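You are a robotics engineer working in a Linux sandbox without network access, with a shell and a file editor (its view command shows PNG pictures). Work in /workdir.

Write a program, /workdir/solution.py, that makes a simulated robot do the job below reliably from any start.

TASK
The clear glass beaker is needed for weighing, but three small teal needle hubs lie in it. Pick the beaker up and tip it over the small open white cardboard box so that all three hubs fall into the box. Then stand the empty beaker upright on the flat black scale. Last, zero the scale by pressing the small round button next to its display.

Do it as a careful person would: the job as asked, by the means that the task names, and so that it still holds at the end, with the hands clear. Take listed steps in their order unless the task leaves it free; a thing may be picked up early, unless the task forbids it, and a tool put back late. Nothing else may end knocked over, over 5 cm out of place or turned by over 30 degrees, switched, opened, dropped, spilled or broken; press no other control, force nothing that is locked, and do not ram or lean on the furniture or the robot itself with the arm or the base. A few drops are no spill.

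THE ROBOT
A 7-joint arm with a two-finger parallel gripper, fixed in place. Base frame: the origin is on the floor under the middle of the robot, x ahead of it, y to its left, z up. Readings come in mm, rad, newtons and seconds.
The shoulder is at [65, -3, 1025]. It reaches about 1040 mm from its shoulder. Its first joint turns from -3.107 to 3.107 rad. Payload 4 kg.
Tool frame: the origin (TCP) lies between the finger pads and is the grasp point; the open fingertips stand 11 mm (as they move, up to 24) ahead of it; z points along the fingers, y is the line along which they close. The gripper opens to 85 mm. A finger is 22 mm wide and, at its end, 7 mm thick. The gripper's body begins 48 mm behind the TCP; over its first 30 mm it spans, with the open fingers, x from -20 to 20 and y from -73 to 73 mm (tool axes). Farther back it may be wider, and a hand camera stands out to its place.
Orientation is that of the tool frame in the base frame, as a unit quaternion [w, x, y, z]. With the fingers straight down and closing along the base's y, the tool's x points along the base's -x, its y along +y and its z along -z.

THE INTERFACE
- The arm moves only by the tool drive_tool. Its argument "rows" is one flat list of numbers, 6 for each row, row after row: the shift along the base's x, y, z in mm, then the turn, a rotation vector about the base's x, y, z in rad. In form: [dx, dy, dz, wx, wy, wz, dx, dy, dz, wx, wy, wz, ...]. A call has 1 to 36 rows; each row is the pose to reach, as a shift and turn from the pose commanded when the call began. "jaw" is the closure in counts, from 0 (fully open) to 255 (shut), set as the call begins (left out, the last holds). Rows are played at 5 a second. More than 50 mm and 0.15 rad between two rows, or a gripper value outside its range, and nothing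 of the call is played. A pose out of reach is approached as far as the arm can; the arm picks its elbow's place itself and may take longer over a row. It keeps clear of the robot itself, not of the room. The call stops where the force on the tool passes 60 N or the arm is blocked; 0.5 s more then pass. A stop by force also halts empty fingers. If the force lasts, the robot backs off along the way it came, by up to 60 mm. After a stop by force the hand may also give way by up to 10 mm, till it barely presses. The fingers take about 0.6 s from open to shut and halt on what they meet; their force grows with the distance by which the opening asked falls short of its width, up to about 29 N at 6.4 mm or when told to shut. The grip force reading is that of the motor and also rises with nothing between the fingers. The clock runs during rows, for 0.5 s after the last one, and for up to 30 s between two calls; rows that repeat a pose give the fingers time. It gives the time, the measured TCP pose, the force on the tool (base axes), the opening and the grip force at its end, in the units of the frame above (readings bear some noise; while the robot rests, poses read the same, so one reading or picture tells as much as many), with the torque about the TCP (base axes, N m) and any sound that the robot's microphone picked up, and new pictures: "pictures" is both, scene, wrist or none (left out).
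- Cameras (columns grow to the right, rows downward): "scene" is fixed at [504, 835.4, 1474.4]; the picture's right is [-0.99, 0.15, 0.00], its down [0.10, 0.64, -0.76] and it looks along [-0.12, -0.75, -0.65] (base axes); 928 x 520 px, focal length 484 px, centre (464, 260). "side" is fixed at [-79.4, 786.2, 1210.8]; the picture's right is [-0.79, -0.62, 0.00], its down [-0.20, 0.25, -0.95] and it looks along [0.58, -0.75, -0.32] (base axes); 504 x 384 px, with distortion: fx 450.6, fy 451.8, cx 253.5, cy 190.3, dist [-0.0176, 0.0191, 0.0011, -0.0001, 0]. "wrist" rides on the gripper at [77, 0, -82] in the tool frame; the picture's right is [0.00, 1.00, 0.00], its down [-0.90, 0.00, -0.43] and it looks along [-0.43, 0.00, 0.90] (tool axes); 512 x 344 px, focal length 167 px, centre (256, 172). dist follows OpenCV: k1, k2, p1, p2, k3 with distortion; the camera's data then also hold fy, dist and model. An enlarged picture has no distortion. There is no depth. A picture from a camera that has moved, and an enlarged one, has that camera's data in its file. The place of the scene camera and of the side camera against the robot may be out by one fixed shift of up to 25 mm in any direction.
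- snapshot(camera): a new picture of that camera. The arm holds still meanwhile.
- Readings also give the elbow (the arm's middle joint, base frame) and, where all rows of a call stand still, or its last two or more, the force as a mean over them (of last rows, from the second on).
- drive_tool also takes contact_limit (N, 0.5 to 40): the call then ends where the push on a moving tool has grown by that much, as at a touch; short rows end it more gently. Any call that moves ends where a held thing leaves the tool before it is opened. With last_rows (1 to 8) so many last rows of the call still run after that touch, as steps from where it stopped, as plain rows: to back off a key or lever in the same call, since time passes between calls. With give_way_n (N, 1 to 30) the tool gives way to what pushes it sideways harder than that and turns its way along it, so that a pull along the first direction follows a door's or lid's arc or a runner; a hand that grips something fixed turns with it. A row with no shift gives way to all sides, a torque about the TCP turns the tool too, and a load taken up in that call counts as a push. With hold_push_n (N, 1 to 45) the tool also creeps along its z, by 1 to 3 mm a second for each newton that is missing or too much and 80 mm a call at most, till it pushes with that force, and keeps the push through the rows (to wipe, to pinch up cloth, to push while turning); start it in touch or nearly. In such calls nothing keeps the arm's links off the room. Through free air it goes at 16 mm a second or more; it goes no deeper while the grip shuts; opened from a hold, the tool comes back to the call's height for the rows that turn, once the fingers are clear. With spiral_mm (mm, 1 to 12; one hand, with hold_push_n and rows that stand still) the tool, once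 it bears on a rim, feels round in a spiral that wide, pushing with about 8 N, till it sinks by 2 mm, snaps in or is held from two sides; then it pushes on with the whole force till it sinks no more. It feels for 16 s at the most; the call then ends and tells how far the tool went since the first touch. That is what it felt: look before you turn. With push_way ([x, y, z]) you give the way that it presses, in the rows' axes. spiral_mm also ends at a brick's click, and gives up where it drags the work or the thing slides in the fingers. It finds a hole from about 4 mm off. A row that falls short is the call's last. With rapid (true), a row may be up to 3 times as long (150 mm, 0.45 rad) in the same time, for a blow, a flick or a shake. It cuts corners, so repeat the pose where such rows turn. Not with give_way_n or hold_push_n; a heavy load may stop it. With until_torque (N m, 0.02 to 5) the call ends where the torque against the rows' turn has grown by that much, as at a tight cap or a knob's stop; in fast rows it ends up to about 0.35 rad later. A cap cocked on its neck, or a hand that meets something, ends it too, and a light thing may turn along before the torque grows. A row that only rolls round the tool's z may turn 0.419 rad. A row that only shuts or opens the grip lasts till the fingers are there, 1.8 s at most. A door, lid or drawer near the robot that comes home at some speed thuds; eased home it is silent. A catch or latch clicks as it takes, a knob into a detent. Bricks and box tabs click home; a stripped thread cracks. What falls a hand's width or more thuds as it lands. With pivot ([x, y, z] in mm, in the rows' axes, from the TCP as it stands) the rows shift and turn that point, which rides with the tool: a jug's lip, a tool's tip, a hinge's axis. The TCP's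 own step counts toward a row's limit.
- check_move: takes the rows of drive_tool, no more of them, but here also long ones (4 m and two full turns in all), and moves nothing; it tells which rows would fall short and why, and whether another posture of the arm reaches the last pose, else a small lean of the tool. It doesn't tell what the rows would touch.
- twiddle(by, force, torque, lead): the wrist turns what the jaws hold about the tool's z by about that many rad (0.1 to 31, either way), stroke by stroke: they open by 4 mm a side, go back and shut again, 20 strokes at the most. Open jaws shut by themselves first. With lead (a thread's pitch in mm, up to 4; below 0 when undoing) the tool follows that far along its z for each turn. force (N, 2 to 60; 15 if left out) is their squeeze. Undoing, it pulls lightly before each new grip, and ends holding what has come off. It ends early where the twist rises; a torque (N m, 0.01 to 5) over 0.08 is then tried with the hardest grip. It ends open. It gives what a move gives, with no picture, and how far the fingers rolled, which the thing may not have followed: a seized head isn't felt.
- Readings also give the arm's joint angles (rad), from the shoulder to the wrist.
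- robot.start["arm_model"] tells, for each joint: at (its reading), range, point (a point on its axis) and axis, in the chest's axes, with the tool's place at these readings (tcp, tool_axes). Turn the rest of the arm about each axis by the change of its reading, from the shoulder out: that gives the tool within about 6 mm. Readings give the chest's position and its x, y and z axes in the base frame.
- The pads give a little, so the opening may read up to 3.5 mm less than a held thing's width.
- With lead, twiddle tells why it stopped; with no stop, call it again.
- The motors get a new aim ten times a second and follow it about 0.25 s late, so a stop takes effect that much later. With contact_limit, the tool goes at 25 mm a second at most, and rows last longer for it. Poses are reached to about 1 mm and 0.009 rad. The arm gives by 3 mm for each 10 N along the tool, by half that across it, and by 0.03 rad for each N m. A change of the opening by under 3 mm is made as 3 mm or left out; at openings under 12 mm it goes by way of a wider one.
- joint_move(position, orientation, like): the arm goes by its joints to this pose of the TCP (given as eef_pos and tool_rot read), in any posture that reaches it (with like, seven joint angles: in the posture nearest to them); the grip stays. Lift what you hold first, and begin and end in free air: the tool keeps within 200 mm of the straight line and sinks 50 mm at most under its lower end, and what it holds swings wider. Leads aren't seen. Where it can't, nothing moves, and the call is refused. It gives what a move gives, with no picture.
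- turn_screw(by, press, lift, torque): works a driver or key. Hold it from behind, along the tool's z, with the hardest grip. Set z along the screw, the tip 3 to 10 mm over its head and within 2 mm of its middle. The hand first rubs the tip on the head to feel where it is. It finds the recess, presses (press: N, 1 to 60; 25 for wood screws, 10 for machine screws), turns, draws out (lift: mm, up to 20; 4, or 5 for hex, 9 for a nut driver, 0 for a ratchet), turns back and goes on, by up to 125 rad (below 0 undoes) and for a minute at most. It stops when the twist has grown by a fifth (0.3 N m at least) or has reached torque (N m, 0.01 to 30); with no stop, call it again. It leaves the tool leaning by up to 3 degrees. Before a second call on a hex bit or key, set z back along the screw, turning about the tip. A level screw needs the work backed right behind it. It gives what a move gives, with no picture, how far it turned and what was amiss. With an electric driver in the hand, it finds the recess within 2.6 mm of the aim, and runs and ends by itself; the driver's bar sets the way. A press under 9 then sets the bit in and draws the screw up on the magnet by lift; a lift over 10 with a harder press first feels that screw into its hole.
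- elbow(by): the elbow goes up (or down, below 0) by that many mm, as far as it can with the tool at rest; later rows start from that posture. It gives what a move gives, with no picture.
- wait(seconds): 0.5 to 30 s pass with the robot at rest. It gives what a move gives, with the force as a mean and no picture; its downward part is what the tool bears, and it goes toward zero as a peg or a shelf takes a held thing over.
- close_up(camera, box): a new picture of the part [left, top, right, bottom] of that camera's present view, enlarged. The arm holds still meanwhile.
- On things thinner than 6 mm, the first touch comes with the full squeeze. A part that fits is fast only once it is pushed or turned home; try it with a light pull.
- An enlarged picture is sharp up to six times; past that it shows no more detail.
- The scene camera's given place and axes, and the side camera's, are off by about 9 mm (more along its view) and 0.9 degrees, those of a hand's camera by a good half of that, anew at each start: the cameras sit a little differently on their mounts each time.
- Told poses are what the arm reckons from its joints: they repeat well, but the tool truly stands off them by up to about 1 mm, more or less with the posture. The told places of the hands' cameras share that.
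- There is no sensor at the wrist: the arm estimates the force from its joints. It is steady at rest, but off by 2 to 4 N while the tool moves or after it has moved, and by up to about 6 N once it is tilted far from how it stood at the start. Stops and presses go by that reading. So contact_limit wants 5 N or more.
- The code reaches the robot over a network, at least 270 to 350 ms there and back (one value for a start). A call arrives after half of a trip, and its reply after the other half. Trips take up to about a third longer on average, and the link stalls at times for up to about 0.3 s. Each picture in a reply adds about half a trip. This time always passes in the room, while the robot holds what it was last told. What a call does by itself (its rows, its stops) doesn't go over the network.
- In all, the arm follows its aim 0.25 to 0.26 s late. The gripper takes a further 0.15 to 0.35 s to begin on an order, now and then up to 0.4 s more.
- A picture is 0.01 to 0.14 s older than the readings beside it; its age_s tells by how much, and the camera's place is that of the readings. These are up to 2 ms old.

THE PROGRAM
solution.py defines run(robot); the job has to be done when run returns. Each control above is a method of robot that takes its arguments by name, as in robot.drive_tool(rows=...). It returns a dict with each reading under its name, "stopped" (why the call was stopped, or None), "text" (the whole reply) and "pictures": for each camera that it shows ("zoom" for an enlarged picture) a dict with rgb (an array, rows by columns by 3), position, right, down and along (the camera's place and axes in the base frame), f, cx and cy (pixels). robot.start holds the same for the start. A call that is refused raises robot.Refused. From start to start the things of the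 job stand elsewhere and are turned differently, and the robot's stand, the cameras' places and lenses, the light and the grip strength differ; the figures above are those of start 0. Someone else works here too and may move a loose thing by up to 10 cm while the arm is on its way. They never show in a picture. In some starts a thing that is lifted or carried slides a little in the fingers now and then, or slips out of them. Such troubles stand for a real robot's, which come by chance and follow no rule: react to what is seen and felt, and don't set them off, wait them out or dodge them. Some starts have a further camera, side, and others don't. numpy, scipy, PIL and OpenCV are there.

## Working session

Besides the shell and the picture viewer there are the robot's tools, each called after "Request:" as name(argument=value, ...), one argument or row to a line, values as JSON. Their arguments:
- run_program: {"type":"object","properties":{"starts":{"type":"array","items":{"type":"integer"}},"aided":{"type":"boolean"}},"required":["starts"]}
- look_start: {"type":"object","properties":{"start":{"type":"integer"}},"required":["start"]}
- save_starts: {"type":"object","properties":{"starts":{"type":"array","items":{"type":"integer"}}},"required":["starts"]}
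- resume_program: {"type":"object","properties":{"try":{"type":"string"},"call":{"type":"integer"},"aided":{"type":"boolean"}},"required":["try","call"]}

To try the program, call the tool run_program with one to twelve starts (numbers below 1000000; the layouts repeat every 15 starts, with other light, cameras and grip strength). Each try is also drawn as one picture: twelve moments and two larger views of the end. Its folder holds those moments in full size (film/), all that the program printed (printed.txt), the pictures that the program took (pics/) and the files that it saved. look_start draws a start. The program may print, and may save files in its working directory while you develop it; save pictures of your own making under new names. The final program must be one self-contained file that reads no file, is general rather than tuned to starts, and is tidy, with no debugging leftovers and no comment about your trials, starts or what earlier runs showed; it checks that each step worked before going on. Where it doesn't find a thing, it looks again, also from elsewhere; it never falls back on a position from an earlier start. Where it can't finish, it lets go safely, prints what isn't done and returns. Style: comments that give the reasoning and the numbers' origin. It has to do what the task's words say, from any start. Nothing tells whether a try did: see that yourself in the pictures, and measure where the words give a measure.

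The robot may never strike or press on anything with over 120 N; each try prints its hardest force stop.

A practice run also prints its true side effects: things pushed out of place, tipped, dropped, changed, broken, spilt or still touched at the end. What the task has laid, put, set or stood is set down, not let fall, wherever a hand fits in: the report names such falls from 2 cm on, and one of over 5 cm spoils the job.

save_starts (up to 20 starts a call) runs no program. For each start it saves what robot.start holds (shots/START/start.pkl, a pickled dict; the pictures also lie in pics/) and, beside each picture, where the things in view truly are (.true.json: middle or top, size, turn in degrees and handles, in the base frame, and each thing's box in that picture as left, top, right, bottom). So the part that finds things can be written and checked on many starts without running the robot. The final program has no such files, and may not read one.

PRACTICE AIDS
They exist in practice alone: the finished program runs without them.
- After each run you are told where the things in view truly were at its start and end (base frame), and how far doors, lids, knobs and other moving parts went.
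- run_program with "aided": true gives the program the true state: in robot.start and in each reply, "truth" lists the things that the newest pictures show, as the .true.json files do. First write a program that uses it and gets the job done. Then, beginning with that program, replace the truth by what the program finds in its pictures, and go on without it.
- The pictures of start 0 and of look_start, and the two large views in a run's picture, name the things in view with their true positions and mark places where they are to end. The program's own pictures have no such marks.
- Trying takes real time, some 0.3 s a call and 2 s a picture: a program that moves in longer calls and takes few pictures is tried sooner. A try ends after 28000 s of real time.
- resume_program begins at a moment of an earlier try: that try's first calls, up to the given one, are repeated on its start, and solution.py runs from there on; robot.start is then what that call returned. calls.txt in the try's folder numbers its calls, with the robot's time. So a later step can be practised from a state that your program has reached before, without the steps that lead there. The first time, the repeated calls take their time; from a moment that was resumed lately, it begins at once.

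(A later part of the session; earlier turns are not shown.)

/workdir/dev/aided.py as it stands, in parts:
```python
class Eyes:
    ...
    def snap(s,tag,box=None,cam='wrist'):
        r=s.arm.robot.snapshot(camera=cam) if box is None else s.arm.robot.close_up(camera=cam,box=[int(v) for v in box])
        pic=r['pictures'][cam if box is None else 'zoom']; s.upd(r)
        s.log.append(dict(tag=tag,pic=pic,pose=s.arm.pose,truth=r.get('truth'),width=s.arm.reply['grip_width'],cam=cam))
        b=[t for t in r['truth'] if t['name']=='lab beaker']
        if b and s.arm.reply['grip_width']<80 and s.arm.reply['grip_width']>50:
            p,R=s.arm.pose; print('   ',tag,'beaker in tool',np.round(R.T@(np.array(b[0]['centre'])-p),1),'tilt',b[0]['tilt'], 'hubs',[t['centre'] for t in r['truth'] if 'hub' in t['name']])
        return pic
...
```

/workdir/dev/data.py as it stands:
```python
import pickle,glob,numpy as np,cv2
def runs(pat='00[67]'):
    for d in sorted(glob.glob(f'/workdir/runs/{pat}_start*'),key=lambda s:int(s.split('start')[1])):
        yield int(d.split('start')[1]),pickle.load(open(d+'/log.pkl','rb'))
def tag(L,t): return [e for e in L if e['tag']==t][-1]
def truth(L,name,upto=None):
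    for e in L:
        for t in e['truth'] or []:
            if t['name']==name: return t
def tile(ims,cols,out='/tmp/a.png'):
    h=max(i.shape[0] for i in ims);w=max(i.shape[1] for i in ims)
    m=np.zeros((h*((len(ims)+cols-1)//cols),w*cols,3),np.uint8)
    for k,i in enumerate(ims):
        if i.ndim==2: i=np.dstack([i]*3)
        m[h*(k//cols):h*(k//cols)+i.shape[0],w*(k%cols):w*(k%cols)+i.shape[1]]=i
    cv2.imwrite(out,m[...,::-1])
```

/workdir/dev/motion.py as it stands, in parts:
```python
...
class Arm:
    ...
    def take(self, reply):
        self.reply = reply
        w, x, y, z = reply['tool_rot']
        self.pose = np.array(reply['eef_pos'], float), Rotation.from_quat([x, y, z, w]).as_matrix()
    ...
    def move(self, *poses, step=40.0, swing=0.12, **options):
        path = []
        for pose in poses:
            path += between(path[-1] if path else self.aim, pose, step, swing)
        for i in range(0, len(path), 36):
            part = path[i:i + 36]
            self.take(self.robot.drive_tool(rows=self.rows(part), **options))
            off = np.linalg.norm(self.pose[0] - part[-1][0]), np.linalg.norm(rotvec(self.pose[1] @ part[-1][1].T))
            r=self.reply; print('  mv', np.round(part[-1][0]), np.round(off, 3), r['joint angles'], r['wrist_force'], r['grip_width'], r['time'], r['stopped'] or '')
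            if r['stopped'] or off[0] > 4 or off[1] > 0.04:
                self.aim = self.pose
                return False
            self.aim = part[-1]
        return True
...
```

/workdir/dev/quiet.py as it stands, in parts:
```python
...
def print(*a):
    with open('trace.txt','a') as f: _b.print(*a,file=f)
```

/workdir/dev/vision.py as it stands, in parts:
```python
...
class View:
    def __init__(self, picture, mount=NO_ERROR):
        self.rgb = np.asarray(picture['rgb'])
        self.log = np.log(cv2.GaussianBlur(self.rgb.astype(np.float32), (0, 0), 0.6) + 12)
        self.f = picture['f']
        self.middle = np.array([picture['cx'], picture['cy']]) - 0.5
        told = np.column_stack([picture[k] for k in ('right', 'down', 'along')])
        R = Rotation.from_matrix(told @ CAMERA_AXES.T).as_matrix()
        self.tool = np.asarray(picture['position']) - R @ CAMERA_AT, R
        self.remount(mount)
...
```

```bash
mkdir -p /workdir/dev && cd /workdir && cat > dev/main.py <<'E'
"""Empty the beaker into the cardboard box, stand it on the scale and zero the scale.

All things are found with the hand camera: the outline of each (a ring, a rectangle) is laid at its
known height over the table and matched to the pictures. The beaker is taken from the side, so a
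roll of the wrist pours it out while the camera keeps looking into it.

Lengths are in mm and angles in degrees unless said otherwise. A pose is (position, axes).
"""
from dataclasses import dataclass, replace

import cv2
import numpy as np
from scipy.optimize import least_squares
from scipy.spatial.transform import Rotation

# Measured sizes of the things. Their places are always taken from the pictures.
TABLE = 750.0                                      # height of the table's top
BEAKER_R, BEAKER_H = 35.2, 95.0
BOX_L, BOX_W, BOX_H = 105.0, 85.0, 58.0
SCALE_W, SCALE_L, SCALE_H = 170.0, 220.0, 18.0
PAN_AT = np.array([0.0, 18.0, 0.0])                # these three from the middle of the scale's top
DISPLAY_AT = np.array([0.0, -86.0, 0.0])
BUTTON_AT = np.array([55.0, -86.0, 3.0])
HIGH = TABLE + 280     # the tallest thing is 170 high, a joint move may sag by 50, fingers jut 24
NUDGE = 120.0          # a loose thing may have been moved by 100 since it was last seen

# The arm, from its model: the shoulder and the lengths on to elbow, wrist and tool.
SHOULDER = np.array([60.0, 0.0, 1025.0])
UPPER_ARM, FOREARM, HAND = 421.0, 314.0, 310.0
FROM_ABOVE, FROM_SIDE = 1, -1                      # the two ways in which the wrist can bend
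SHUT_TIP = 24.0                                    # how far shut fingers stand ahead of the TCP

# The grip. At 70 from the vertical the wrist clears the table and the box. 58 up the beaker is
# above its centre of mass and leaves 37 to slide; 4 ahead keeps the spout off the palm.
GRIP_LEAN, GRIP_HEIGHT, GRIP_AHEAD = 70.0, 58.0, 4.0

# The pour, in rolls of 5. The hubs slide out between 105 and 120 of tilt and are still safe at 50,
# where the camera, from 70 higher, sees the whole box beside the beaker.
ROLL_STEP, FULL_TILT, AIM_STEP, AIM_RISE = 5.0, 130.0, 11, 70.0

UP = np.array([0.0, 0.0, 1.0])


class Setback(Exception):
    """A step did not work."""


# ---------------------------------------------------------------------------------- geometry

def turn(axis, degrees):
    return Rotation.from_euler(axis, degrees, degrees=True).as_matrix()


def rotvec(axes):
    return Rotation.from_matrix(axes).as_rotvec()


def level(heading):
    """The level unit vector of a heading (0 is along x, 90 along y)."""
    return np.array([np.cos(np.radians(heading)), np.sin(np.radians(heading)), 0.0])


def heading_of(vector):
    return np.degrees(np.arctan2(vector[1], vector[0]))


def bearing(point):
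    return heading_of(point[:2] - SHOULDER[:2])


def apart(a, b):
    return np.linalg.norm(a[:2] - b[:2])


def tool_axes(heading, lean):
    """Fingers leaning from straight down towards the heading, with the camera on that side."""
    return turn('z', heading) @ turn('y', -lean) @ np.diag([1.0, -1.0, -1.0])


def compose(outer, inner):
    return outer[0] + outer[1] @ inner[0], outer[1] @ inner[1]


def raised(pose, by):
    return pose[0] + by * UP, pose[1]


def backed_off(pose):
    """Where the open hand stands clear of a beaker that it would grip at this pose."""
    return pose[0] - 75 * level(heading_of(pose[1][:, 2])) + 25 * UP, pose[1]


def between(start, end, step, swing):
    """Poses on to the end, at most step mm and swing rad apart."""
    shift, spin = end[0] - start[0], rotvec(end[1] @ start[1].T)
    count = max(1, int(np.ceil(max(np.linalg.norm(shift) / step, np.linalg.norm(spin) / swing))))
    return [(start[0] + shift * part, Rotation.from_rotvec(spin * part).as_matrix() @ start[1])
            for part in np.arange(1, count + 1) / count]


# ------------------------------------------------------------------------------------- the arm

def posture(pose, bend):
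    """The joint angles (rad) that reach a pose with the elbow straight up."""
    position, axes = pose
    wrist = position - HAND * axes[:, 2] - SHOULDER
    j1 = np.arctan2(wrist[1], wrist[0])
    j4 = np.arccos(np.clip((wrist @ wrist - UPPER_ARM ** 2 - FOREARM ** 2)
                           / (2 * UPPER_ARM * FOREARM), -1, 1))
    j2 = (np.arctan2(np.hypot(wrist[0], wrist[1]), wrist[2])
          - np.arctan2(FOREARM * np.sin(j4), UPPER_ARM + FOREARM * np.cos(j4)))
    forearm = Rotation.from_euler('ZY', [j1, j2 + j4]).as_matrix()
    hand = forearm.T @ axes @ np.diag([-1.0, -1.0, 1.0])
    j5 = -np.arctan2(bend * hand[1, 2], bend * hand[0, 2])
    j6 = bend * np.arccos(np.clip(hand[2, 2], -1, 1))
    j7 = -np.arctan2(bend * hand[2, 1], -bend * hand[2, 0])
    return np.array([j1, j2, 0.0, j4, j5, j6, j7])


def joint_room(poses, bend):
    """How far (rad) the joints stay from their limits, a stretched elbow and a straight wrist."""
    _, j2, _, j4, j5, j6, _ = np.array([posture(pose, bend) for pose in poses]).T
    return np.min([2.0 - abs(j2), 2.53 - j4, j4 - 0.4, 2.9 - abs(j5), 2.04 - abs(j6), abs(j6) - 0.1])


class Arm:
    def __init__(self, robot):
        self.robot = robot
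        self.read(robot.start)
        self.aim = self.pose                       # the commanded pose, from which rows count

    def read(self, reply):
        self.reply, self.opening = reply, reply['grip_width']
        self.pose = (np.array(reply['eef_pos'], float),
                     Rotation.from_quat(np.roll(reply['tool_rot'], -1)).as_matrix())

    def follow(self, *poses, step=30.0, swing=0.12, **options):
        """Go through the poses; tells whether the last one was reached."""
        path = []
        for pose in poses:
            path += between(path[-1] if path else self.aim, pose, step, swing)
        for first in range(0, len(path), 36):
            part = path[first:first + 36]
            rows = [float(value) for position, axes in part
                    for value in (*(position - self.aim[0]), *rotvec(axes @ self.aim[1].T))]
            self.read(self.robot.drive_tool(rows=rows, **options))
            # Four times the arm's accuracy means that it fell short.
            if (self.reply['stopped'] or np.linalg.norm(self.pose[0] - part[-1][0]) > 4
                    or np.linalg.norm(rotvec(self.pose[1] @ part[-1][1].T)) > 0.04):
                self.aim = self.pose
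                return False
            self.aim = part[-1]
        return True

    def move(self, *poses, **options):
        if not self.follow(*poses, **options):
            raise Setback(f"a move ended early: {self.reply['stopped'] or 'out of reach'}")

    def rise_to(self, height):
        if self.aim[0][2] < height - 1:
            self.move(raised(self.aim, height - self.aim[0][2]))

    def swing_to(self, pose, bend):
        """A joint move to a pose above everything on the table."""
        self.rise_to(HIGH)
        try:
            self.read(self.robot.joint_move(
                position=pose[0].tolist(), like=posture(pose, bend).tolist(),
                orientation=np.roll(Rotation.from_matrix(pose[1]).as_quat(), 1).tolist()))
        except self.robot.Refused as refusal:
            raise Setback(f'a joint move was refused: {refusal}') from refusal
        if self.reply['stopped']:
            self.aim = self.pose
            raise Setback(f"a joint move ended early: {self.reply['stopped']}")
        self.aim = pose

    def jaw(self, counts):
        # Six resting rows and the call's last half second cover the gripper's delay and stroke.
        self.read(self.robot.drive_tool(rows=[0.0] * 36, jaw=counts))

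    def holds_beaker(self):
        return abs(self.opening - 2 * BEAKER_R) < 7


# ----------------------------------------------------------------------------------- clearance

@dataclass
class Solid:
    """An upright block on the table: a rectangle of these half sides, widened by a radius."""
    place: np.ndarray
    top: float
    radius: float = 0.0
    half: tuple = (0.0, 0.0)
    yaw: float = 0.0

    def distance(self, points):
        local = (points[..., :2] - self.place[:2]) @ turn('z', self.yaw)[:2, :2]
        side = np.linalg.norm(np.maximum(np.abs(local) - self.half, 0), axis=-1) - self.radius
        return np.hypot(np.maximum(side, 0), np.maximum(points[..., 2] - self.top, 0))


ROBOT_BODY = [Solid(np.array([20.0, 30.0]), 900.0, half=(150, 170)), Solid(SHOULDER, 1150.0, 70.0)]


def hand_balls(opening):
    """Balls (x, y, z, radius in the tool frame) that cover wrist, camera and fingers."""
    y, tip = opening / 2 + 6, 11 + 13 * np.sqrt(max(0.0, 1 - opening / 85))
    balls = [(0, 0, z, 38) for z in (-115, -150, -185, -220)] + [(0, 0, -270, 50), (0, 0, -320, 50)]
    balls += [(-36, 0, -95, 22), (-36, 0, -112, 22), (80, 0, -100, 25), (55, 0, -120, 16)]
    for side in (-1, 1):
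        balls += [(0, side * y, tip - 10, 13), (0, side * y, tip - 25, 13),
                  (0, side * (y + 9), tip - 52, 18), (0, side * (y / 3 + 43), -70, 17),
                  (0, side * 52, -90, 17), (0, side * 18, -72, 23), (58, side * 25, -152, 22)]
    return np.array(balls, float)


def clearance(poses, balls, solids):
    """The least gap between the balls and the table or the solids, over these tool poses."""
    points = np.array([position + balls[:, :3] @ axes.T for position, axes in poses])
    gap = np.min([points[..., 2] - TABLE] + [solid.distance(points) for solid in solids], axis=0)
    return (gap - balls[:, 3]).min()


@dataclass
class Hold:
    """How the beaker sits in the hand. Between two flat pads it can only tilt about their axis."""
    rim: np.ndarray                                # the middle of its rim, in the tool frame
    lean: float                                    # the tool's lean at which it is upright

    @property
    def axis(self):
        return np.array([np.sin(np.radians(self.lean)), 0.0, -np.cos(np.radians(self.lean))])

    @property
    def frame(self):
        """The rim's pose in the tool frame."""
        return self.rim, tool_axes(0, self.lean).T

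    def upright(self, foot, heading):
        """The tool pose at which the beaker stands with its foot there."""
        axes = tool_axes(heading, self.lean)
        return foot + BEAKER_H * UP - axes @ self.rim, axes

    def foot(self, pose):
        return pose[0] + pose[1] @ (self.rim - BEAKER_H * self.axis)

    def balls(self):
        """Balls that cover the hand and the beaker's wall."""
        wall = np.array([(BEAKER_R - 3) * level(angle) - depth * UP
                         for angle in np.arange(0, 360, 22.5) for depth in (3, 25, 48, 70, 92)])
        wall = self.rim + wall @ self.frame[1].T
        return np.vstack([hand_balls(2 * BEAKER_R), np.column_stack([wall, np.full(len(wall), 4)])])


FIRST_HOLD = Hold(Hold(None, GRIP_LEAN).axis * (BEAKER_H - GRIP_HEIGHT) + GRIP_AHEAD * UP, GRIP_LEAN)


# --------------------------------------------------------------------------------------- plans
# Each plan tries headings all round. It counts the gap in mm up to an ample one, adds 6 for each
# 0.1 rad that the joints have to spare, and takes off a little for a wide swing of the hand.

def best_plan(scored, what):
    if not scored:
        raise Setback(f'there is no room to {what}')
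    return max(scored, key=lambda entry: entry[0])[1]


def plan_side_approach(foot, hold, solids):
    """The heading from which the hand best takes the beaker, or leaves it, at this place."""
    scored = []
    for offset in np.arange(-120, 121, 5.0):
        heading = bearing(foot) + offset
        grip = hold.upright(foot, heading)
        back = backed_off(grip)
        poses = [grip, *between(grip, back, 40, 1), raised(back, 90), raised(grip, 90)]
        room, gap = joint_room(poses, FROM_SIDE), clearance(poses, hand_balls(85), solids)
        if room > 0.05 and gap > 0:
            scored.append((min(gap, 25) + 60 * min(room, 0.25) - 0.06 * abs(offset), heading))
    return best_plan(scored, 'reach the beaker from the side')


def pour_path(hold, box, heading, way):
    """Tool poses that roll the beaker over, with its lip as low over the box as there is room."""
    balls, path = hold.balls(), []
    for roll in np.arange(0, 180, ROLL_STEP):
        # A beaker that has tilted in the fingers starts upright; the hand then eases to its
        # usual lean, for which the wrist has room.
        lean = np.interp(roll, (0, 60), (hold.lean, GRIP_LEAN))
        axes = tool_axes(heading, lean) @ turn('z', way * roll)
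        axis = axes @ hold.axis
        tilt = np.arccos(np.clip(axis[2], -1, 1))
        flow = level(heading_of(axis if roll else way * axes[:, 1]))
        lip = axes @ hold.rim + BEAKER_R * (flow * np.cos(tilt) - UP * np.sin(tilt))
        # The hubs leave with some speed, so the lip stays 12 short of the box's middle.
        pose = np.append(box.place[:2], box.top) - 12 * flow - lip, axes
        while clearance([pose], balls, [box]) < 10:
            pose = raised(pose, 2)
        path.append(pose)
        if np.degrees(tilt) >= FULL_TILT:
            break
    return path


def plan_pour(hold, box, solids, heading_now):
    """The heading and the way of the roll for the pour."""
    scored = []
    for heading in bearing(box.place) + np.arange(-75, 91, 15.0):
        for way in (-1, 1):
            path = pour_path(hold, box, heading, way)
            poses = path + [raised(pose, AIM_RISE) for pose in path[:AIM_STEP + 1]]
            # The last joint ends at 3.05 rad; the elbow, leaning aside, adds about 0.25.
            last_joint = posture(path[0], FROM_SIDE)[6] - way * np.radians(ROLL_STEP * (len(path) - 1))
            room = min(joint_room(poses, FROM_SIDE), 3.3 - abs(last_joint))
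            gap = clearance(poses, hold.balls(), solids)
            if room > 0.05 and gap > 8:
                score = min(gap, 30) + 60 * min(room, 0.4) - 0.05 * abs(heading - heading_now)
                scored.append((score, (heading, way)))
    return best_plan(scored, 'pour')


def carry_path(hold, start, goal, solids):
    """Poses that take the upright beaker across, no higher than it takes to clear everything.

    The wrist goes round the shoulder, since a straight line could bring it too close.
    """
    ends = []
    for position, axes in (start, goal):
        wrist = position - HAND * axes[:, 2]
        ends.append((bearing(wrist), apart(wrist, SHOULDER), heading_of(axes[:, 2])))
    path = []
    for angle, radius, heading in np.linspace(*ends, 15):
        axes = tool_axes(heading, hold.lean)
        position = SHOULDER + radius * level(angle) + HAND * axes[:, 2]
        path.append((np.append(position[:2], max(start[0][2], goal[0][2])), axes))
    # 25 is a slide in the fingers (up to 12) and as much again for errors of sight.
    while clearance(path, hold.balls(), solids) < 25 and path[0][0][2] < HIGH:
        path = [raised(pose, 10) for pose in path]
    return path + [goal]


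def plan_press(button, solids):
    """The axes with which the shut fingers best come straight down on the button."""
    scored = []
    for offset in np.arange(-120, 121, 10.0):
        axes = tool_axes(bearing(button) + offset, 0)
        poses = [(button + (SHUT_TIP + height) * UP, axes) for height in (0, 30, 60, 100, 240)]
        gap = clearance(poses, hand_balls(0), solids)
        if joint_room(poses, FROM_ABOVE) > 0.05 and gap > 0:
            scored.append((min(gap, 30) - 0.03 * abs(offset), axes))
    return best_plan(scored, 'press the button')


def look_poses(point):
    """Poses from which the camera looks down on a point, the steepest first."""
    for lean, offset in ((10, 0), (25, 70), (25, -70), (40, 0)):
        heading = bearing(point) + offset
        axes = tool_axes(heading, lean)
        # The fingers hide the lower third of the picture, so the point goes 20 above its middle.
        slope = np.tan(np.radians(lean - CAMERA_TILT + 20))
        camera = axes @ CAMERA_AT + HIGH * UP
        position = np.append(point[:2], HIGH) - camera * (1, 1, 0)
        pose = position - (camera[2] - point[2]) * slope * level(heading), axes
        if joint_room([pose], FROM_ABOVE) > 0.05:
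            yield pose


# Views that together cover the table within the arm's reach (TCP, heading, lean), and other ones
# for a second look.
SURVEYS = ((((400, 330, 1060), 45, 25), ((400, 0, 1060), 0, 30), ((560, -160, 1050), 80, 35)),
           (((330, 200, 1080), 0, 35), ((700, 200, 1040), -40, 20), ((680, -120, 1040), 60, 25)))


# ------------------------------------------------------------------------------------ pictures

CAMERA_AT, CAMERA_TILT = np.array([77.0, 0.0, -81.1]), 25.52      # as told, in the tool frame
CAMERA_AXES = turn('y', -CAMERA_TILT) @ turn('z', 90)


class View:
    """A picture of the hand camera.

    Its colours are kept as logarithms less those of the table's wood, which takes out the
    camera's colour cast and makes a contrast the same in light and shade.
    """

    def __init__(self, picture, opening, offset, wood):
        blurred = cv2.GaussianBlur(np.asarray(picture['rgb'], np.float32), (0, 0), 0.6)
        self.colours = np.log(blurred + 12) - np.float32(wood)    # 12 swamps the grain in black
        self.f, self.middle = picture['f'], np.array([picture['cx'], picture['cy']]) - 0.5
        self.axes = np.column_stack([picture[key] for key in ('right', 'down', 'along')])
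        axes = Rotation.from_matrix(self.axes @ CAMERA_AXES.T).as_matrix()
        self.tool = picture['position'] - axes @ CAMERA_AT, axes
        self.position = picture['position'] + axes @ offset
        self.opening = opening

    def pixels(self, points):
        ahead = (points - self.position) @ self.axes
        return self.middle + self.f * ahead[..., :2] / np.maximum(ahead[..., 2:], 1.0)

    def sample(self, points):
        """The colours seen at these points; NaN outside the picture."""
        at = self.pixels(points).astype(np.float32)
        colours = cv2.remap(self.colours, at.reshape(len(at), -1, 2), None, cv2.INTER_LINEAR,
                            borderValue=(np.nan,) * 3)
        return colours.reshape(points.shape)

    def shows(self, points):
        """Which points are in the picture and not behind the gripper."""
        rays = points - self.position
        rays = rays / np.linalg.norm(rays, axis=-1, keepdims=True)
        balls = hand_balls(self.opening)
        balls = balls[balls[:, 0] < 30]                           # not the camera's own housing
        centres = self.tool[0] + balls[:, :3] @ self.tool[1].T - self.position
        hidden = rays @ centres.T > np.sqrt((centres ** 2).sum(1) - balls[:, 3] ** 2)
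        return ~hidden.any(-1) & np.isfinite(self.sample(points)[..., 0])


# An outline is an array of (point, direction along it, step across it).

def line(start, end, across, count):
    along = np.subtract(end, start) / np.linalg.norm(np.subtract(end, start))
    return np.array([(point, along, across) for point in np.linspace(start, end, count)])


def ring(radius, count, width):
    return np.array([(radius * level(angle), level(angle + 90), width * level(angle))
                     for angle in np.arange(count) * 360 / count])


def rectangle(size, corner, count, width, centre=(0, 0, 0)):
    sides = []
    for k in range(4):
        middle = centre + level(90 * k) * size[k % 2] / 2
        end = level(90 * k + 90) * (size[1 - k % 2] / 2 - corner)
        sides.append(line(middle - end, middle + end, width * level(90 * k), count))
    return np.vstack(sides)


def patch(length, width):
    return np.vstack([line((-length / 2, y, 0), (length / 2, y, 0), (0, 1, 0), 5)
                      for y in np.linspace(-width / 2, width / 2, 5)])


def placed(outline, pose):
    moved = outline @ pose[1].T
    return moved[:, 0] + pose[0], moved[:, 1], moved[:, 2]


def level_grid(middle, half, cell):
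    steps = np.arange(-int(half / cell), int(half / cell) + 1) * cell
    return middle + np.dstack(np.meshgrid(steps, steps, [0.0], indexing='ij'))


# Tests on the colours before, on and after a point of an outline. 1 is a plain yes; the divisors
# are about half the contrast that each thing has in a sharp picture.

def warmth(colour):
    return colour[..., 0] - colour[..., 2]


def dark_line(before, on, after):
    return (np.minimum(before.mean(-1), after.mean(-1)) - on.mean(-1)) / 0.12


def glass_edge(before, on, after):
    """A dark line with the same hue on both sides: the background shows through."""
    unlike = np.abs(warmth(after) - warmth(before))
    return dark_line(before, on, after) * np.clip(2 - unlike / 0.2, 0, 1)


def any_line(before, on, after):
    """Against black, the glass's edge is light."""
    return np.maximum(dark_line(before, on, after), 0.6 * dark_line(-before, -on, -after))


def step_edge(before, on, after):
    return (np.abs(after - before).max(-1) - 0.05) / 0.25


def card_edge(before, on, after):
    """The white cut edge of the card, or the step from the box's inside to what lies behind."""
    return np.maximum(step_edge(before, on, after), 0.8 * dark_line(-before, -on, -after))


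def grey(before, on, after):
    return (-0.2 - warmth(on)) / 0.15


def blue(before, on, after):
    return (-1.2 - warmth(on)) / 0.3


def red(before, on, after):
    return (on[..., 0] - on[..., 1] - 0.3) / 0.3


def is_teal(colour):
    """Far greener than grey, which is 0.25 greener than the wood, and bluish too."""
    return (colour[..., 1] - colour[..., 0] > 0.75) & (warmth(colour) < -0.9)


def strength(view, points, across, test):
    return np.nan_to_num(test(*(view.sample(points + k * across) for k in (-1, 0, 1))))


def support(view, outline, positions, axes, test):
    """For each of many positions in the tool frame, the share of the outline that is seen."""
    points, _, across = placed(outline, (0, view.tool[1] @ axes))
    origins = view.tool[0] + np.atleast_2d(positions) @ view.tool[1].T
    return np.clip(strength(view, origins[:, None] + points, across, test), 0, 1).mean(1)


def refine(views, outline, test, pose_of, start, spread):
    """Fit the numbers that place an outline to the nearest edges, to a fraction of a pixel."""
    fit = start = np.array(start, float)
    for reach in (2, 1.25, 1):
        offsets = np.arange(-reach, reach + 0.1, 0.25)
        marks = []
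        for view in views:
            points, along, across = placed(outline, pose_of(view, fit))
            probes = points[:, None] + offsets[:, None] * across[:, None]
            profile = np.maximum(strength(view, probes, across[:, None], test), 0)
            profile = cv2.GaussianBlur(profile, (7, 1), 1.3, borderType=cv2.BORDER_REPLICATE)
            nearest = (profile * (1 - 0.3 * (offsets / reach) ** 2)).argmax(1)
            peak = np.clip(nearest, 1, len(offsets) - 2)
            a, b, c = (profile[np.arange(len(peak)), peak + k] for k in (-1, 0, 1))
            at = offsets[peak] + 0.25 * np.clip((c - a) / np.maximum(4 * b - 2 * a - 2 * c, 1e-6), -1, 1)
            tangent = view.pixels(points + along) - view.pixels(points)
            normal = tangent[:, ::-1] * (1, -1) / (np.linalg.norm(tangent, axis=1)[:, None] + 1e-9)
            marks.append((view.pixels(points + at[:, None] * across), normal * np.minimum(b, 1)[:, None]))

        def misfit(numbers):
            gaps = [((view.pixels(placed(outline, pose_of(view, numbers))[0]) - found) * normal).sum(1)
                    for view, (found, normal) in zip(views, marks)]
            return np.concatenate(gaps + [0.5 * (numbers - start) / spread])

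        fit = least_squares(misfit, fit, loss='soft_l1', f_scale=0.5).x
    return fit


@dataclass
class Thing:
    """What a thing looks like from above: outlines with their tests, the sharpest edge first."""
    name: str
    top: float
    parts: tuple
    yaws: tuple = (0,)
    cell: float = 3.0                              # the search's step, about its edges' width
    enough: float = 0.6                            # the score from which it counts as seen

    @property
    def radius(self):
        return max(np.linalg.norm(outline[:, 0], axis=1).max() for outline, _ in self.parts)


@dataclass
class Sighting:
    place: np.ndarray                              # the middle of the thing's top
    yaw: float
    score: float

    def point(self, offset):
        return self.place + turn('z', self.yaw) @ offset


RIM = ring(BEAKER_R - 0.9, 48, 3.0)                # the middle of the glass
DISPLAY = rectangle((60, 24), 4, 5, 2.5, DISPLAY_AT)
BEAKER = Thing('beaker', TABLE + BEAKER_H, ((RIM, glass_edge),), cell=1.5, enough=0.5)
BEAKER_ON_SCALE = replace(BEAKER, top=BEAKER.top + SCALE_H, parts=((RIM, any_line),))
BOX = Thing('box', TABLE + BOX_H, ((rectangle((BOX_L - 1, BOX_W - 1), 6, 10, 3.0), card_edge),
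                                   (patch(BOX_L - 16, BOX_W - 16), grey)), range(0, 180, 4), enough=0.7)
SCALE = Thing('scale', TABLE + SCALE_H, ((DISPLAY, step_edge),
                                         (rectangle((SCALE_W, SCALE_L), 25, 8, 4.0), step_edge),
                                         (patch(SCALE_W - 24, SCALE_L - 24), grey)), range(0, 360, 4), enough=0.5)
# The two tall things, with the (height, radius) of the solids that are kept clear round them: a
# bottle with a blue cap, and a bin whose white lid has a red slot and a raised flap.
BOTTLE = Thing('bottle', TABLE + 146, ((ring(16.5, 16, 3.0), step_edge), (patch(20, 20), blue)), enough=0.4)
BIN = Thing('bin', TABLE + 134, ((ring(56, 32, 5.0), step_edge), (ring(47, 32, 1.0), grey),
                                 (patch(30, 30), red)), enough=0.15)
TALL_THINGS = ((BOTTLE, ((120, 31), (151, 17))), (BIN, ((170, 75),)))


def search(views, thing, near, half):
    """The likeliest places of a thing within a square, best first."""
    margin = int(thing.radius / thing.cell) + 2
    grid = level_grid(np.append(near[:2], thing.top), half + margin * thing.cell, thing.cell)
    size = len(grid) - 2 * margin
    shown = np.float32([view.shows(grid) for view in views])
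    maps, scores = {}, []
    for yaw in thing.yaws:
        score = 1.0
        for outline, test in thing.parts:
            passed, seen = np.zeros((2, len(views), size, size), np.float32)
            for point, _, across in zip(*placed(outline, (0, turn('z', yaw)))):
                # One map of the test serves all points whose direction is within 15 of each other.
                key = test, round(np.linalg.norm(across), 1), heading_of(across) % 180 // 15
                if key not in maps:
                    step = key[1] * level(15 * key[2] + 7.5)
                    maps[key] = shown * np.clip([strength(view, grid, step, test) for view in views], 0, 1)
                i, j = margin + np.round(point[:2] / thing.cell).astype(int)
                passed += maps[key][:, i:i + size, j:j + size]
                seen += shown[:, i:i + size, j:j + size]
            # Up to a third of an outline may be hidden without loss.
            score = score * passed / np.maximum(seen, len(outline) * 2 / 3)
        # Two views have to agree, where there are that many: this rules out other heights.
        scores.append(np.sort(score, axis=0)[-2:].mean(0))
    best, yaws = np.max(scores, axis=0), np.argmax(scores, axis=0)
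    places, sightings = grid[margin:-margin, margin:-margin], []
    for _ in range(4):
        at = np.unravel_index(best.argmax(), best.shape)
        sightings.append(Sighting(places[at], thing.yaws[yaws[at]], best[at]))
        best[np.linalg.norm(places - places[at], axis=-1) < thing.radius] = 0
    # What has under a third of the score that is needed isn't worth a closer look.
    return [sighting for sighting in sightings if sighting.score > thing.enough / 3]


# The edges of the two open finger pads that the camera sees, from the gripper's sizes.
PADS = np.vstack([edge for side in (-1, 1) for edge in (
    line((10.5, side * 44.5, 9.3), (10.5, side * 47.5, 9.3), (0, 0, 1.2), 6),
    line((6, side * 42.6, 11.6), (-6, side * 42.6, 11.6), (0, 0.6 * side, -0.9), 8),
    line((-11, side * 42.6, 6), (-11, side * 42.6, -22), (0, 0.8 * side, 0), 12),
    line((11, side * 44, 6), (11, side * 44, -22), (0, 0.6 * side, 0), 8),
    line((11, side * 49.1, 6), (11, side * 49.1, -10), (0, 0.6 * side, 0), 6))])


def camera_offset(views):
    """How far the camera sits from its told place: the pads seem shifted the opposite way."""
    shift = np.zeros(3)
    for step, count in ((1.5, 14), (0.5, 3)):      # out to 21, four times the usual error
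        shifts = shift + step * np.mgrid[(slice(-count, count + 1),) * 3].reshape(3, -1).T
        pads = PADS * [[1], [1], [max(1, step / 0.75)]]
        shift = shifts[sum(support(view, pads, shifts, np.eye(3), step_edge) for view in views).argmax()]
    return -refine(views, PADS, step_edge, lambda view, by: compose(view.tool, (by, np.eye(3))), shift, 5)


def wood_colour(views):
    """The table's colour: it fills most of the work area, and only the red bin is warmer."""
    area = level_grid(np.array([600.0, 100.0, TABLE]), 180, 5)
    colours = np.vstack([view.sample(area)[view.shows(area)] for view in views])
    low, high = np.percentile(warmth(colours), (50, 80))
    return colours[(warmth(colours) >= low) & (warmth(colours) <= high)].mean(0)


class Eyes:
    def __init__(self, arm):
        self.arm = arm
        lens = arm.robot.start['pictures']['wrist']
        self.f, self.middle = lens['f'], np.array([lens['cx'], lens['cy']])
        self.size = np.array(np.shape(lens['rgb'])[1::-1])
        self.offset, self.wood = np.zeros(3), np.zeros(3)

    def picture(self, middle=(0.5, 0.5), share=1.0):
        """An enlargement of a part of the camera's field, both given as fractions of it."""
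        middle = np.clip(middle, share / 2, 1 - share / 2)
        box = np.round([(middle - share / 2) * self.size, (middle + share / 2) * self.size])
        reply = self.arm.robot.close_up(camera='wrist', box=box.astype(int).ravel().tolist())
        return reply['pictures']['zoom']

    def view(self, picture):
        return View(picture, self.arm.opening, self.offset, self.wood)

    def close_up(self, point, radius, axes=np.eye(3)):
        """A view that just holds the circle round a point, enlarged up to the useful six times."""
        camera, tool = compose(self.arm.pose, (CAMERA_AT + self.offset, np.eye(3)))
        ahead = (placed(ring(radius, 24, 1), (point, axes))[0] - camera) @ tool @ CAMERA_AXES
        pixels = self.middle + self.f * ahead[:, :2] / np.maximum(ahead[:, 2:], 1.0)
        at = np.clip(pixels / self.size, 0, 1)
        low, high = at.min(0), at.max(0)
        return self.view(self.picture((low + high) / 2, max((high - low).max(), 1 / 6)))

    def survey(self, stations):
        """Views from these stations; they also give the camera's offset and the wood's colour."""
        wide, fingers = [], []
        for position, heading, lean in stations:
            self.arm.swing_to((np.array(position, float), tool_axes(heading, lean)), FROM_ABOVE)
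            wide.append(self.picture())
            fingers.append(self.picture((0.5, 0.68), 0.45))
        self.offset, self.wood = np.zeros(3), np.zeros(3)
        self.offset = camera_offset([self.view(picture) for picture in fingers])
        self.wood = wood_colour([self.view(picture) for picture in wide])
        return [self.view(picture) for picture in wide]

    def find(self, thing, near):
        """Look from where the hand is for a thing near its last place; None if it isn't seen."""
        wide = self.close_up(np.append(near[:2], thing.top), NUDGE + thing.radius)
        for guess in search([wide], thing, near, NUDGE)[:2]:
            view = self.close_up(guess.place, thing.radius + 15)
            for seen in search([view], thing, guess.place, 12)[:1]:
                if seen.score >= thing.enough:
                    def pose_of(_, numbers):
                        return np.append(numbers[:2], thing.top), turn('z', numbers[2])
                    x, y, yaw = refine([view], *thing.parts[0], pose_of, (*seen.place[:2], seen.yaw), 3)
                    return Sighting(np.array([x, y, thing.top]), yaw, seen.score)
        return None

    def held_rim(self, hold):
        """The hold as the camera sees it, searched round the last one; None if the rim is unclear."""
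        rim, axes = compose(self.arm.pose, hold.frame)
        view = self.close_up(rim, BEAKER_R + 18, axes)
        # A slide goes up to 12 down and tilts the beaker by up to 8; twice that is searched.
        shifts = np.mgrid[-6:6.1:1.5, 0:1, -24:6.1:1.5].reshape(3, -1).T
        tries = []
        for tilt in np.arange(-16, 16.1, 2):
            axes = Hold(hold.rim, hold.lean + tilt).frame[1]
            rims = hold.rim + shifts @ axes.T
            # Of two fits that are about as good, the one nearer to the last hold wins.
            scores = support(view, RIM, rims, axes, any_line)
            scores -= 0.004 * (abs(tilt) + np.linalg.norm(shifts, axis=1))
            tries.append((scores.max(), (*rims[scores.argmax()], hold.lean + tilt)))

        def pose_of(_, numbers):
            return compose(view.tool, Hold(numbers[:3], numbers[3]).frame)
        *rim, lean = refine([view], RIM, any_line, pose_of, max(tries)[1], np.array([5, 2, 5, 8]))
        seen = Hold(np.array(rim), lean)
        return seen if support(view, RIM, *seen.frame, any_line)[0] > 0.5 else None

    def teal_in_beaker(self, hold):
        """How many square mm of the held beaker's floor, or just round it, look teal."""
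        floor, axes = hold.foot(self.arm.pose), compose(self.arm.pose, hold.frame)[1]
        disc = level_grid(4 * UP, BEAKER_R + 8, 1.0)
        teal = is_teal(self.close_up(floor, BEAKER_R + 15, axes).sample(floor + disc @ axes.T))
        return (teal & (np.linalg.norm(disc, axis=-1) < BEAKER_R + 8)).sum()

    def teal_at_box(self, box):
        """How many square mm look teal in the box, and on the table round it."""
        view = self.close_up(box.place - BOX_H * UP, 130)
        area = level_grid(np.append(box.place[:2], TABLE + 3), 130, 1.0)
        teal = is_teal(view.sample(area))
        # What is seen through the box's mouth lies in it.
        mouth = view.position + (area - view.position) * (view.position[2] - BOX.top) / (view.position[2] - TABLE)
        inside = box_solid(box).distance(mouth) < 2
        return (teal & inside).sum(), (teal & ~inside).sum()

    def display_is_zero(self, scale):
        """Whether the first figure on the display is a 0; None if it can't be read."""
        view = self.close_up(scale.point(DISPLAY_AT), 40)
        cell = 0.25
        x, y = np.meshgrid(np.arange(-27, 27, cell), np.arange(10.5, -10.5, -cell))
        points = scale.place + (DISPLAY_AT + np.dstack([x, y, 0 * x])) @ turn('z', scale.yaw).T
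        if not view.shows(points).all():
            return None
        # Strokes are 2 wide, so what is darker than its surroundings within 4 is ink, in glare too.
        ink = cv2.morphologyEx(view.sample(points).mean(-1), cv2.MORPH_BLACKHAT, np.ones((17, 17)))
        if np.percentile(ink, 97) < 0.15:
            return None
        mask = np.uint8(ink > np.percentile(ink, 97) / 2)
        contours, links = cv2.findContours(mask, cv2.RETR_CCOMP, cv2.CHAIN_APPROX_SIMPLE)
        boxes = [cv2.boundingRect(contour) for contour in contours]
        figures = [k for k, box in enumerate(boxes) if links[0, k, 3] < 0 and box[3] * cell > 8]
        if not figures:
            return None
        # The hole of a 0 is nearly as tall as the figure; those of 6, 8 and 9 are under half.
        first = min(figures, key=lambda k: boxes[k][0])
        return any(links[0, k, 3] == first and box[3] > 0.6 * boxes[first][3] for k, box in enumerate(boxes))


# ------------------------------------------------------------------------------------- the job

def box_solid(box):
    return Solid(box.place, BOX.top, half=(BOX_L / 2, BOX_W / 2), yaw=box.yaw)


class Job:
    def __init__(self, robot):
        self.arm = Arm(robot)
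        self.eyes = Eyes(self.arm)
        self.beaker = self.box = self.scale = None   # where each was last seen standing
        self.tall = []                               # solids round the bottle and the bin
        self.hold = None                             # set while the beaker is in the hand
        self.first_seen = None                       # the hold as it looked right after gripping
        self.emptied = self.placed = self.zeroed = False

    def solids(self, with_box=True):
        scale = Solid(self.scale.place, SCALE.top, half=(SCALE_W / 2, SCALE_L / 2), yaw=self.scale.yaw)
        return ROBOT_BODY + self.tall + [scale] + [box_solid(self.box)] * with_box

    def beaker_foot(self):
        return self.beaker.place - BEAKER_H * UP

    def beaker_on_pan(self):
        """Standing at the scale's height, and within 35 of the pan's middle, wholly on it."""
        return self.beaker.place[2] > BEAKER.top and apart(self.beaker.place, self.scale.point(PAN_AT)) < 35

    # Finding things

    def inspect(self, thing, near, tries=2):
        """Look down on a place for a thing, if need be from another side."""
        for pose in list(look_poses(np.append(near[:2], thing.top)))[:tries]:
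            self.arm.swing_to(pose, FROM_ABOVE)
            seen = self.eyes.find(thing, near)
            if seen:
                return seen
        return None

    def locate(self, thing, views):
        for guess in search(views, thing, np.array([620.0, 150.0]), 420):
            seen = self.inspect(thing, guess.place)
            if seen:
                return seen
        return None

    def look_round(self, stations):
        self.arm.jaw(0)
        views = self.eyes.survey(stations)
        self.tall = [Solid(seen.place, TABLE + height, radius) for thing, shape in TALL_THINGS
                     for seen in search(views, thing, np.array([620.0, 150.0]), 420)[:1]
                     if seen.score >= thing.enough for height, radius in shape]
        self.scale = self.locate(SCALE, views)
        self.box = self.locate(BOX, views)
        self.beaker = self.locate(BEAKER, views)
        if self.emptied and self.scale and not self.beaker:
            self.beaker = self.inspect(BEAKER_ON_SCALE, self.scale.place)
        for thing, seen in ((SCALE, self.scale), (BOX, self.box), (BEAKER, self.beaker)):
            if not seen:
                raise Setback(f'the {thing.name} was not found standing on the table')

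    # Handling the beaker

    def beaker_stays(self, within):
        """Look at the beaker again; tells whether it is still where it was."""
        last = self.beaker
        seen = self.eyes.find(BEAKER if last.place[2] == BEAKER.top else BEAKER_ON_SCALE, last.place)
        if not seen:
            raise Setback('the beaker is no longer seen where it stood')
        self.beaker = seen
        return apart(seen.place, last.place) < within

    def reach_for_beaker(self):
        """Bring the open fingers round the beaker, looking anew at each stage of the way."""
        for _ in range(4):
            heading = plan_side_approach(self.beaker_foot(), FIRST_HOLD, self.solids())

            def grip():
                return FIRST_HOLD.upright(self.beaker_foot(), heading)
            back = backed_off(grip())
            self.arm.swing_to(raised(back, HIGH - back[0][2]), FROM_SIDE)
            self.arm.move(raised(back, 90))
            # Up to 15 is corrected on the way; the open fingers leave 7 on either side.
            if not self.beaker_stays(15):
                continue
            self.arm.move(backed_off(grip()))
            if not self.beaker_stays(15):
                continue
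            self.arm.move(backed_off(grip()), grip(), step=10)
            if self.beaker_stays(5):
                return
            self.arm.move(backed_off(self.arm.aim), step=15)
        raise Setback('the beaker does not stay in its place')

    def pick_up(self):
        self.reach_for_beaker()
        self.arm.jaw(255)
        if not self.arm.holds_beaker():
            raise Setback('the fingers did not close on the beaker')
        self.hold = FIRST_HOLD
        self.first_seen = self.eyes.held_rim(FIRST_HOLD) or FIRST_HOLD
        self.arm.move(raised(self.arm.aim, 20), step=8)
        self.check_hold()

    def check_hold(self):
        """Make sure that the beaker is still held, and follow any slide in the fingers."""
        if not self.arm.holds_beaker():
            raise Setback('the beaker has slipped out of the fingers')
        # The spout and the flared lip skew the fit a little, so only its changes count.
        rim_error, lean_error = self.first_seen.rim - FIRST_HOLD.rim, self.first_seen.lean - GRIP_LEAN
        seen = self.eyes.held_rim(Hold(self.hold.rim + rim_error, self.hold.lean + lean_error))
        if seen:
            hold = Hold(seen.rim - rim_error, seen.lean - lean_error)
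            if np.linalg.norm(hold.rim - self.hold.rim) > 2 or abs(hold.lean - self.hold.lean) > 2.5:
                self.hold = hold

    def need_safe_hold(self):
        """The pads reach 11 above the TCP; with the rim under 15, one more slide could be too much."""
        if self.hold.rim @ self.hold.axis < 15 or abs(self.hold.lean - GRIP_LEAN) > 20:
            raise Setback('the beaker has slid too far in the fingers')

    def carry(self, goal):
        self.arm.move(*carry_path(self.hold, self.arm.aim, goal, self.solids()))
        self.check_hold()

    def bring_over(self, foot):
        """Carry the beaker to 45 above a place, upright however it has slid on the way."""
        self.carry(self.hold.upright(foot + 45 * UP, plan_side_approach(foot, self.hold, self.solids())))
        self.arm.move(self.hold.upright(foot + 45 * UP, heading_of(self.arm.aim[1][:, 2])))

    def set_down(self, height):
        """Lower the beaker till it bears on what is under it, let go and draw the hand back."""
        for _ in range(6):
            above = self.hold.foot(self.arm.aim)[2]
            # 6 N is just over the force reading's error. The move ends 12 under the table's top.
            self.arm.follow(raised(self.arm.aim, TABLE - 12 - above), step=2.5, contact_limit=6)
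            reached = self.hold.foot(self.arm.pose)[2]
            # A touch at another height than expected has to come twice to be believed.
            if abs(reached - height) < 4 or above - reached < 2 or not self.arm.holds_beaker():
                break
        self.arm.jaw(0)
        self.hold = None
        self.arm.move(backed_off(self.arm.aim), step=15)

    def let_go(self):
        """Free the hand: a held beaker goes back to where it was taken from."""
        if self.hold and self.arm.holds_beaker():
            try:
                # With the TCP 130 above the box, the beaker clears it at any roll.
                if apart(self.arm.aim[0], self.beaker.place) > 20:
                    self.arm.rise_to(BOX.top + 130)
                self.arm.move((self.arm.aim[0], tool_axes(heading_of(self.arm.aim[1][:, 2]), self.hold.lean)))
                self.bring_over(self.beaker_foot())
            except Setback as why:
                print(f'The beaker is set down where it is: {why}.')
            self.set_down(self.beaker_foot()[2])
        self.hold = None
        self.arm.jaw(0)
        self.arm.rise_to(HIGH)

    # The steps of the task

    def box_stays(self):
        """Look at the box again; tells whether it is still near enough for the planned pour."""
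        last, seen = self.box, self.eyes.find(BOX, self.box.place)
        self.box = seen or last
        return bool(seen) and apart(seen.place, last.place) < 15

    def tip_over_box(self):
        """One pour; it is left out if the box is not found under the beaker as planned."""
        self.need_safe_hold()
        plan = plan_pour(self.hold, box_solid(self.box), self.solids(with_box=False),
                         heading_of(self.arm.aim[1][:, 2]))
        aiming = [raised(pose, AIM_RISE) for pose in pour_path(self.hold, box_solid(self.box), *plan)[:AIM_STEP + 1]]
        self.carry(aiming[0])
        self.arm.move(*aiming)
        self.check_hold()
        if self.box_stays():
            before = self.eyes.teal_in_beaker(self.hold)
            path = pour_path(self.hold, box_solid(self.box), *plan)[AIM_STEP:]
            self.arm.move(path[0])
            if self.box_stays():
                # Slowly (14 a second), so that the hubs drop from the lip and are not flung.
                self.arm.move(*path, swing=0.05)
                self.arm.read(self.arm.robot.wait(seconds=1.0))
                self.arm.move(*path[::-1])
                self.arm.move(aiming[-1])
                self.check_hold()
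                # One hub left would be a third of the teal seen before.
                self.emptied = self.eyes.teal_in_beaker(self.hold) < max(0.12 * before, 15)
        self.arm.move(*aiming[::-1])

    def empty_beaker(self):
        for _ in range(3):
            self.tip_over_box()
            if self.emptied:
                return
        raise Setback('the beaker could not be emptied over the box')

    def stand_on_scale(self):
        self.check_hold()
        self.need_safe_hold()
        pan = self.scale.point(PAN_AT)
        self.bring_over(pan)
        # The scale has to be under the beaker still: no wood may show through the glass.
        view = self.eyes.close_up(pan, 70)
        under = level_grid(pan, 45, 5)
        if (warmth(view.sample(under)) > -0.15).mean() > 0.25:
            raise Setback('the scale is not under the beaker')
        self.set_down(pan[2])
        seen = self.eyes.find(BEAKER_ON_SCALE, pan) or self.inspect(BEAKER_ON_SCALE, pan, tries=4)
        if not seen:
            raise Setback('the beaker is not seen upright on the scale')
        self.beaker = seen

    def check_box(self):
        self.box = self.inspect(BOX, self.box.place) or self.box
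        inside, outside = self.eyes.teal_at_box(self.box)
        # A hub covers about 70 square mm; three cover over 100 even if they lie across each other.
        if inside < 100 or outside > 40:
            print('Not done: not all three hubs are seen in the box.')

    def read_scale(self):
        """Find the scale anew; tells whether it shows zero, or None if glare hides the figures."""
        display, found = self.scale.point(DISPLAY_AT), False
        for pose in look_poses(display):
            self.arm.swing_to(pose, FROM_ABOVE)
            seen = self.eyes.find(SCALE, self.scale.place)
            if seen:
                self.scale, found = seen, True
                zero = self.eyes.display_is_zero(seen)
                if zero is not None:
                    return zero
        if not found:
            raise Setback('the scale is no longer seen where it stood')
        return None

    def zero_scale(self):
        self.arm.jaw(255)
        self.read_scale()
        # A key takes 3 to 40 N: begin gently, and press harder only if it has not worked.
        for force in (6, 15, 30, 40):
            button = self.scale.point(BUTTON_AT)
            beaker = Solid(self.beaker.place, self.beaker.place[2], BEAKER_R + 5)
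            touch = button + SHUT_TIP * UP, plan_press(button, self.tall + [beaker])
            high = raised(touch, HIGH - touch[0][2])
            self.arm.swing_to(high, FROM_ABOVE)
            self.arm.move(raised(touch, 8))
            # The key goes 2 deep, and the arm gives by 3 for each 10 N.
            self.arm.follow(raised(touch, -6 - 0.3 * force), step=1.5, contact_limit=force)
            clicked = 'click' in self.arm.reply['text']
            self.arm.move(high)
            zero = self.read_scale()
            if zero or (zero is None and clicked):
                self.zeroed = True
                return
        raise Setback('the scale does not show zero')

    def do(self, stations):
        """Do whatever is left of the task, beginning with a look at the whole table."""
        self.look_round(stations)
        if not self.beaker_on_pan():
            self.pick_up()
            if not self.emptied:
                self.empty_beaker()
            self.stand_on_scale()
        self.placed = self.beaker_on_pan()
        if not self.placed:
            raise Setback('the beaker does not stand on the middle of the pan')
        self.check_box()
        self.zero_scale()


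def run(robot):
    job = Job(robot)
    for attempt in range(5):
        try:
            job.do(SURVEYS[attempt % 2])
            print('The beaker is empty and stands on the scale, and the scale is zeroed.')
            return
        except (Setback, robot.Refused) as why:
            print(f'Setback: {why}.')
        try:
            job.let_go()
        except (Setback, robot.Refused) as why:
            print(f'While letting go: {why}.')
    steps = (('emptying the beaker', job.emptied), ('standing it on the scale', job.placed),
             ('zeroing the scale', job.zeroed))
    print('Not done:', ', '.join(name for name, done in steps if not done) + '.')
E
cat > dev/lib.py <<'E'
import sys; sys.path.insert(0,'/workdir/dev')
from data import *
import time
from main import *
np.set_printoptions(suppress=True,precision=2,linewidth=200)
def rgb(pic,gam=0.7): return (255*(pic['rgb']/255.)**gam).astype(np.uint8)
def dots(im,view,pts,col=(255,0,0)):
    for u in view.pixels(pts).reshape(-1,2): cv2.circle(im,tuple(int(v) for v in np.clip(np.round(u),-999,9999)),1,col,-1)
    return im
E
cat > /tmp/t.py <<'E'
exec(open('dev/lib.py').read())
M=pickle.load(open('/tmp/mounts.pkl','rb'))
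for n,L in runs():
    off=M[n][0]
    P=[tag(L,f'survey{k}')['pic'] for k in range(3)]
    wood=wood_colour([View(p,85,off,np.zeros(3)) for p in P])
    V=[View(p,85,off,wood) for p in P]
    out=f'{n:2d}'; ts=[]
    for th,nm in ((BEAKER,'lab beaker'),(BOX,'needle box'),(SCALE,'kitchen scale'),(BOTTLE,'alcohol bottle'),(BIN,'sharps bin')):
        t=time.time(); S=search(V,th,np.array([620.,150]),420); ts.append(time.time()-t)
        T=np.array(truth(L,nm)['centre'])
        d=[apart(s.place,T) for s in S]
        k=int(np.argmin(d)) if d else -1
        out+=f' | {th.name} '+(f'#{k} {d[k]:3.0f} {S[k].score:.2f}/{max([s.score for i,s in enumerate(S) if i!=k]+[0]):.2f}' if d else 'none')
    print(out)
print(np.round(ts,1))
E
python3 /tmp/t.py
```

```text
 1 | beaker #2   4 0.26/0.36 | box #0   4 0.71/0.64 | scale #0   4 0.90/0.24 | bottle #0   5 0.85/0.21 | bin #0   7 0.53/0.07
 2 | beaker #0   1 0.78/0.35 | box #0   2 0.76/0.63 | scale #0   1 0.96/0.22 | bottle #0   5 0.83/0.22 | bin #0   4 0.48/0.09
 3 | beaker #0   3 0.61/0.36 | box #0   1 0.87/0.59 | scale #0   2 0.75/0.24 | bottle #0   2 0.89/0.15 | bin #0   4 0.51/0.08
 4 | beaker #0   2 0.51/0.35 | box #0   2 0.76/0.67 | scale #0   1 0.86/0.28 | bottle #0   2 0.94/0.28 | bin #0   1 0.56/0.06
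 5 | beaker #0   2 0.67/0.36 | box #0   8 0.71/0.68 | scale #0   5 0.77/0.27 | bottle #0   4 0.91/0.18 | bin #0   5 0.51/0.09
 6 | beaker #0   1 0.75/0.40 | box #0   1 0.74/0.61 | scale #0   2 0.96/0.26 | bottle #0   3 0.81/0.16 | bin #0   3 0.58/0.06
 7 | beaker #0   2 0.49/0.38 | box #0   4 0.81/0.58 | scale #0   1 0.90/0.18 | bottle #0   4 0.76/0.20 | bin #0   3 0.60/0.07
 8 | beaker #0   2 0.57/0.33 | box #0   0 0.95/0.67 | scale #0   2 0.93/0.21 | bottle #0   5 0.91/0.17 | bin #0   3 0.60/0.06
 9 | beaker #0   2 0.36/0.36 | box #0   4 0.91/0.70 | scale #0   4 0.73/0.18 | bottle #0   1 0.88/0.17 | bin #0   2 0.51/0.06
10 | beaker #0   1 0.68/0.40 | box #0   2 0.89/0.57 | scale #0   1 0.93/0.24 | bottle #0   3 0.91/0.21 | bin #0   2 0.56/0.05
11 | beaker #0   2 0.58/0.39 | box #0   3 0.95/0.61 | scale #0   2 0.92/0.19 | bottle #0   4 0.73/0.16 | bin #0   3 0.59/0.08
12 | beaker #0   2 0.61/0.38 | box #0   0 0.82/0.60 | scale #0   2 0.96/0.00 | bottle #0   6 0.75/0.21 | bin #0   4 0.60/0.08
13 | beaker #0   3 0.66/0.38 | box #0   2 0.87/0.59 | scale #0   3 0.95/0.17 | bottle #0   4 0.88/0.24 | bin #0   2 0.63/0.08
14 | beaker #0   3 0.48/0.38 | box #0   3 0.93/0.66 | scale #0   2 0.91/0.25 | bottle #0   2 0.91/0.20 | bin #0   3 0.58/0.07
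15 | beaker #0   2 0.49/0.37 | box #0   2 0.87/0.67 | scale #0   5 0.72/0.23 | bottle #0   2 0.84/0.15 | bin #0   8 0.49/0.07
16 | beaker #0   5 0.38/0.37 | box #0   8 0.85/0.65 | scale #0   5 0.77/0.23 | bottle #0   4 0.91/0.20 | bin #0   7 0.52/0.08
17 | beaker #0   2 0.51/0.32 | box #0   2 0.76/0.58 | scale #0   2 0.88/0.25 | bottle #0   3 0.86/0.18 | bin #0  10 0.49/0.09
18 | beaker #0   3 0.78/0.38 | box #0   4 0.97/0.57 | scale #0   3 0.97/0.24 | bottle #0   1 0.88/0.19 | bin #0   3 0.62/0.08
19 | beaker #0   2 0.55/0.39 | box #0   1 0.82/0.71 | scale #0   4 0.98/0.21 | bottle #0   5 0.92/0.20 | bin #0   5 0.60/0.06
20 | beaker #0   3 0.60/0.33 | box #0   4 0.76/0.62 | scale #0   1 0.98/0.21 | bottle #0   3 0.88/0.20 | bin #0   4 0.57/0.09
[3.5 3.  6.2 0.9 1.7]
```

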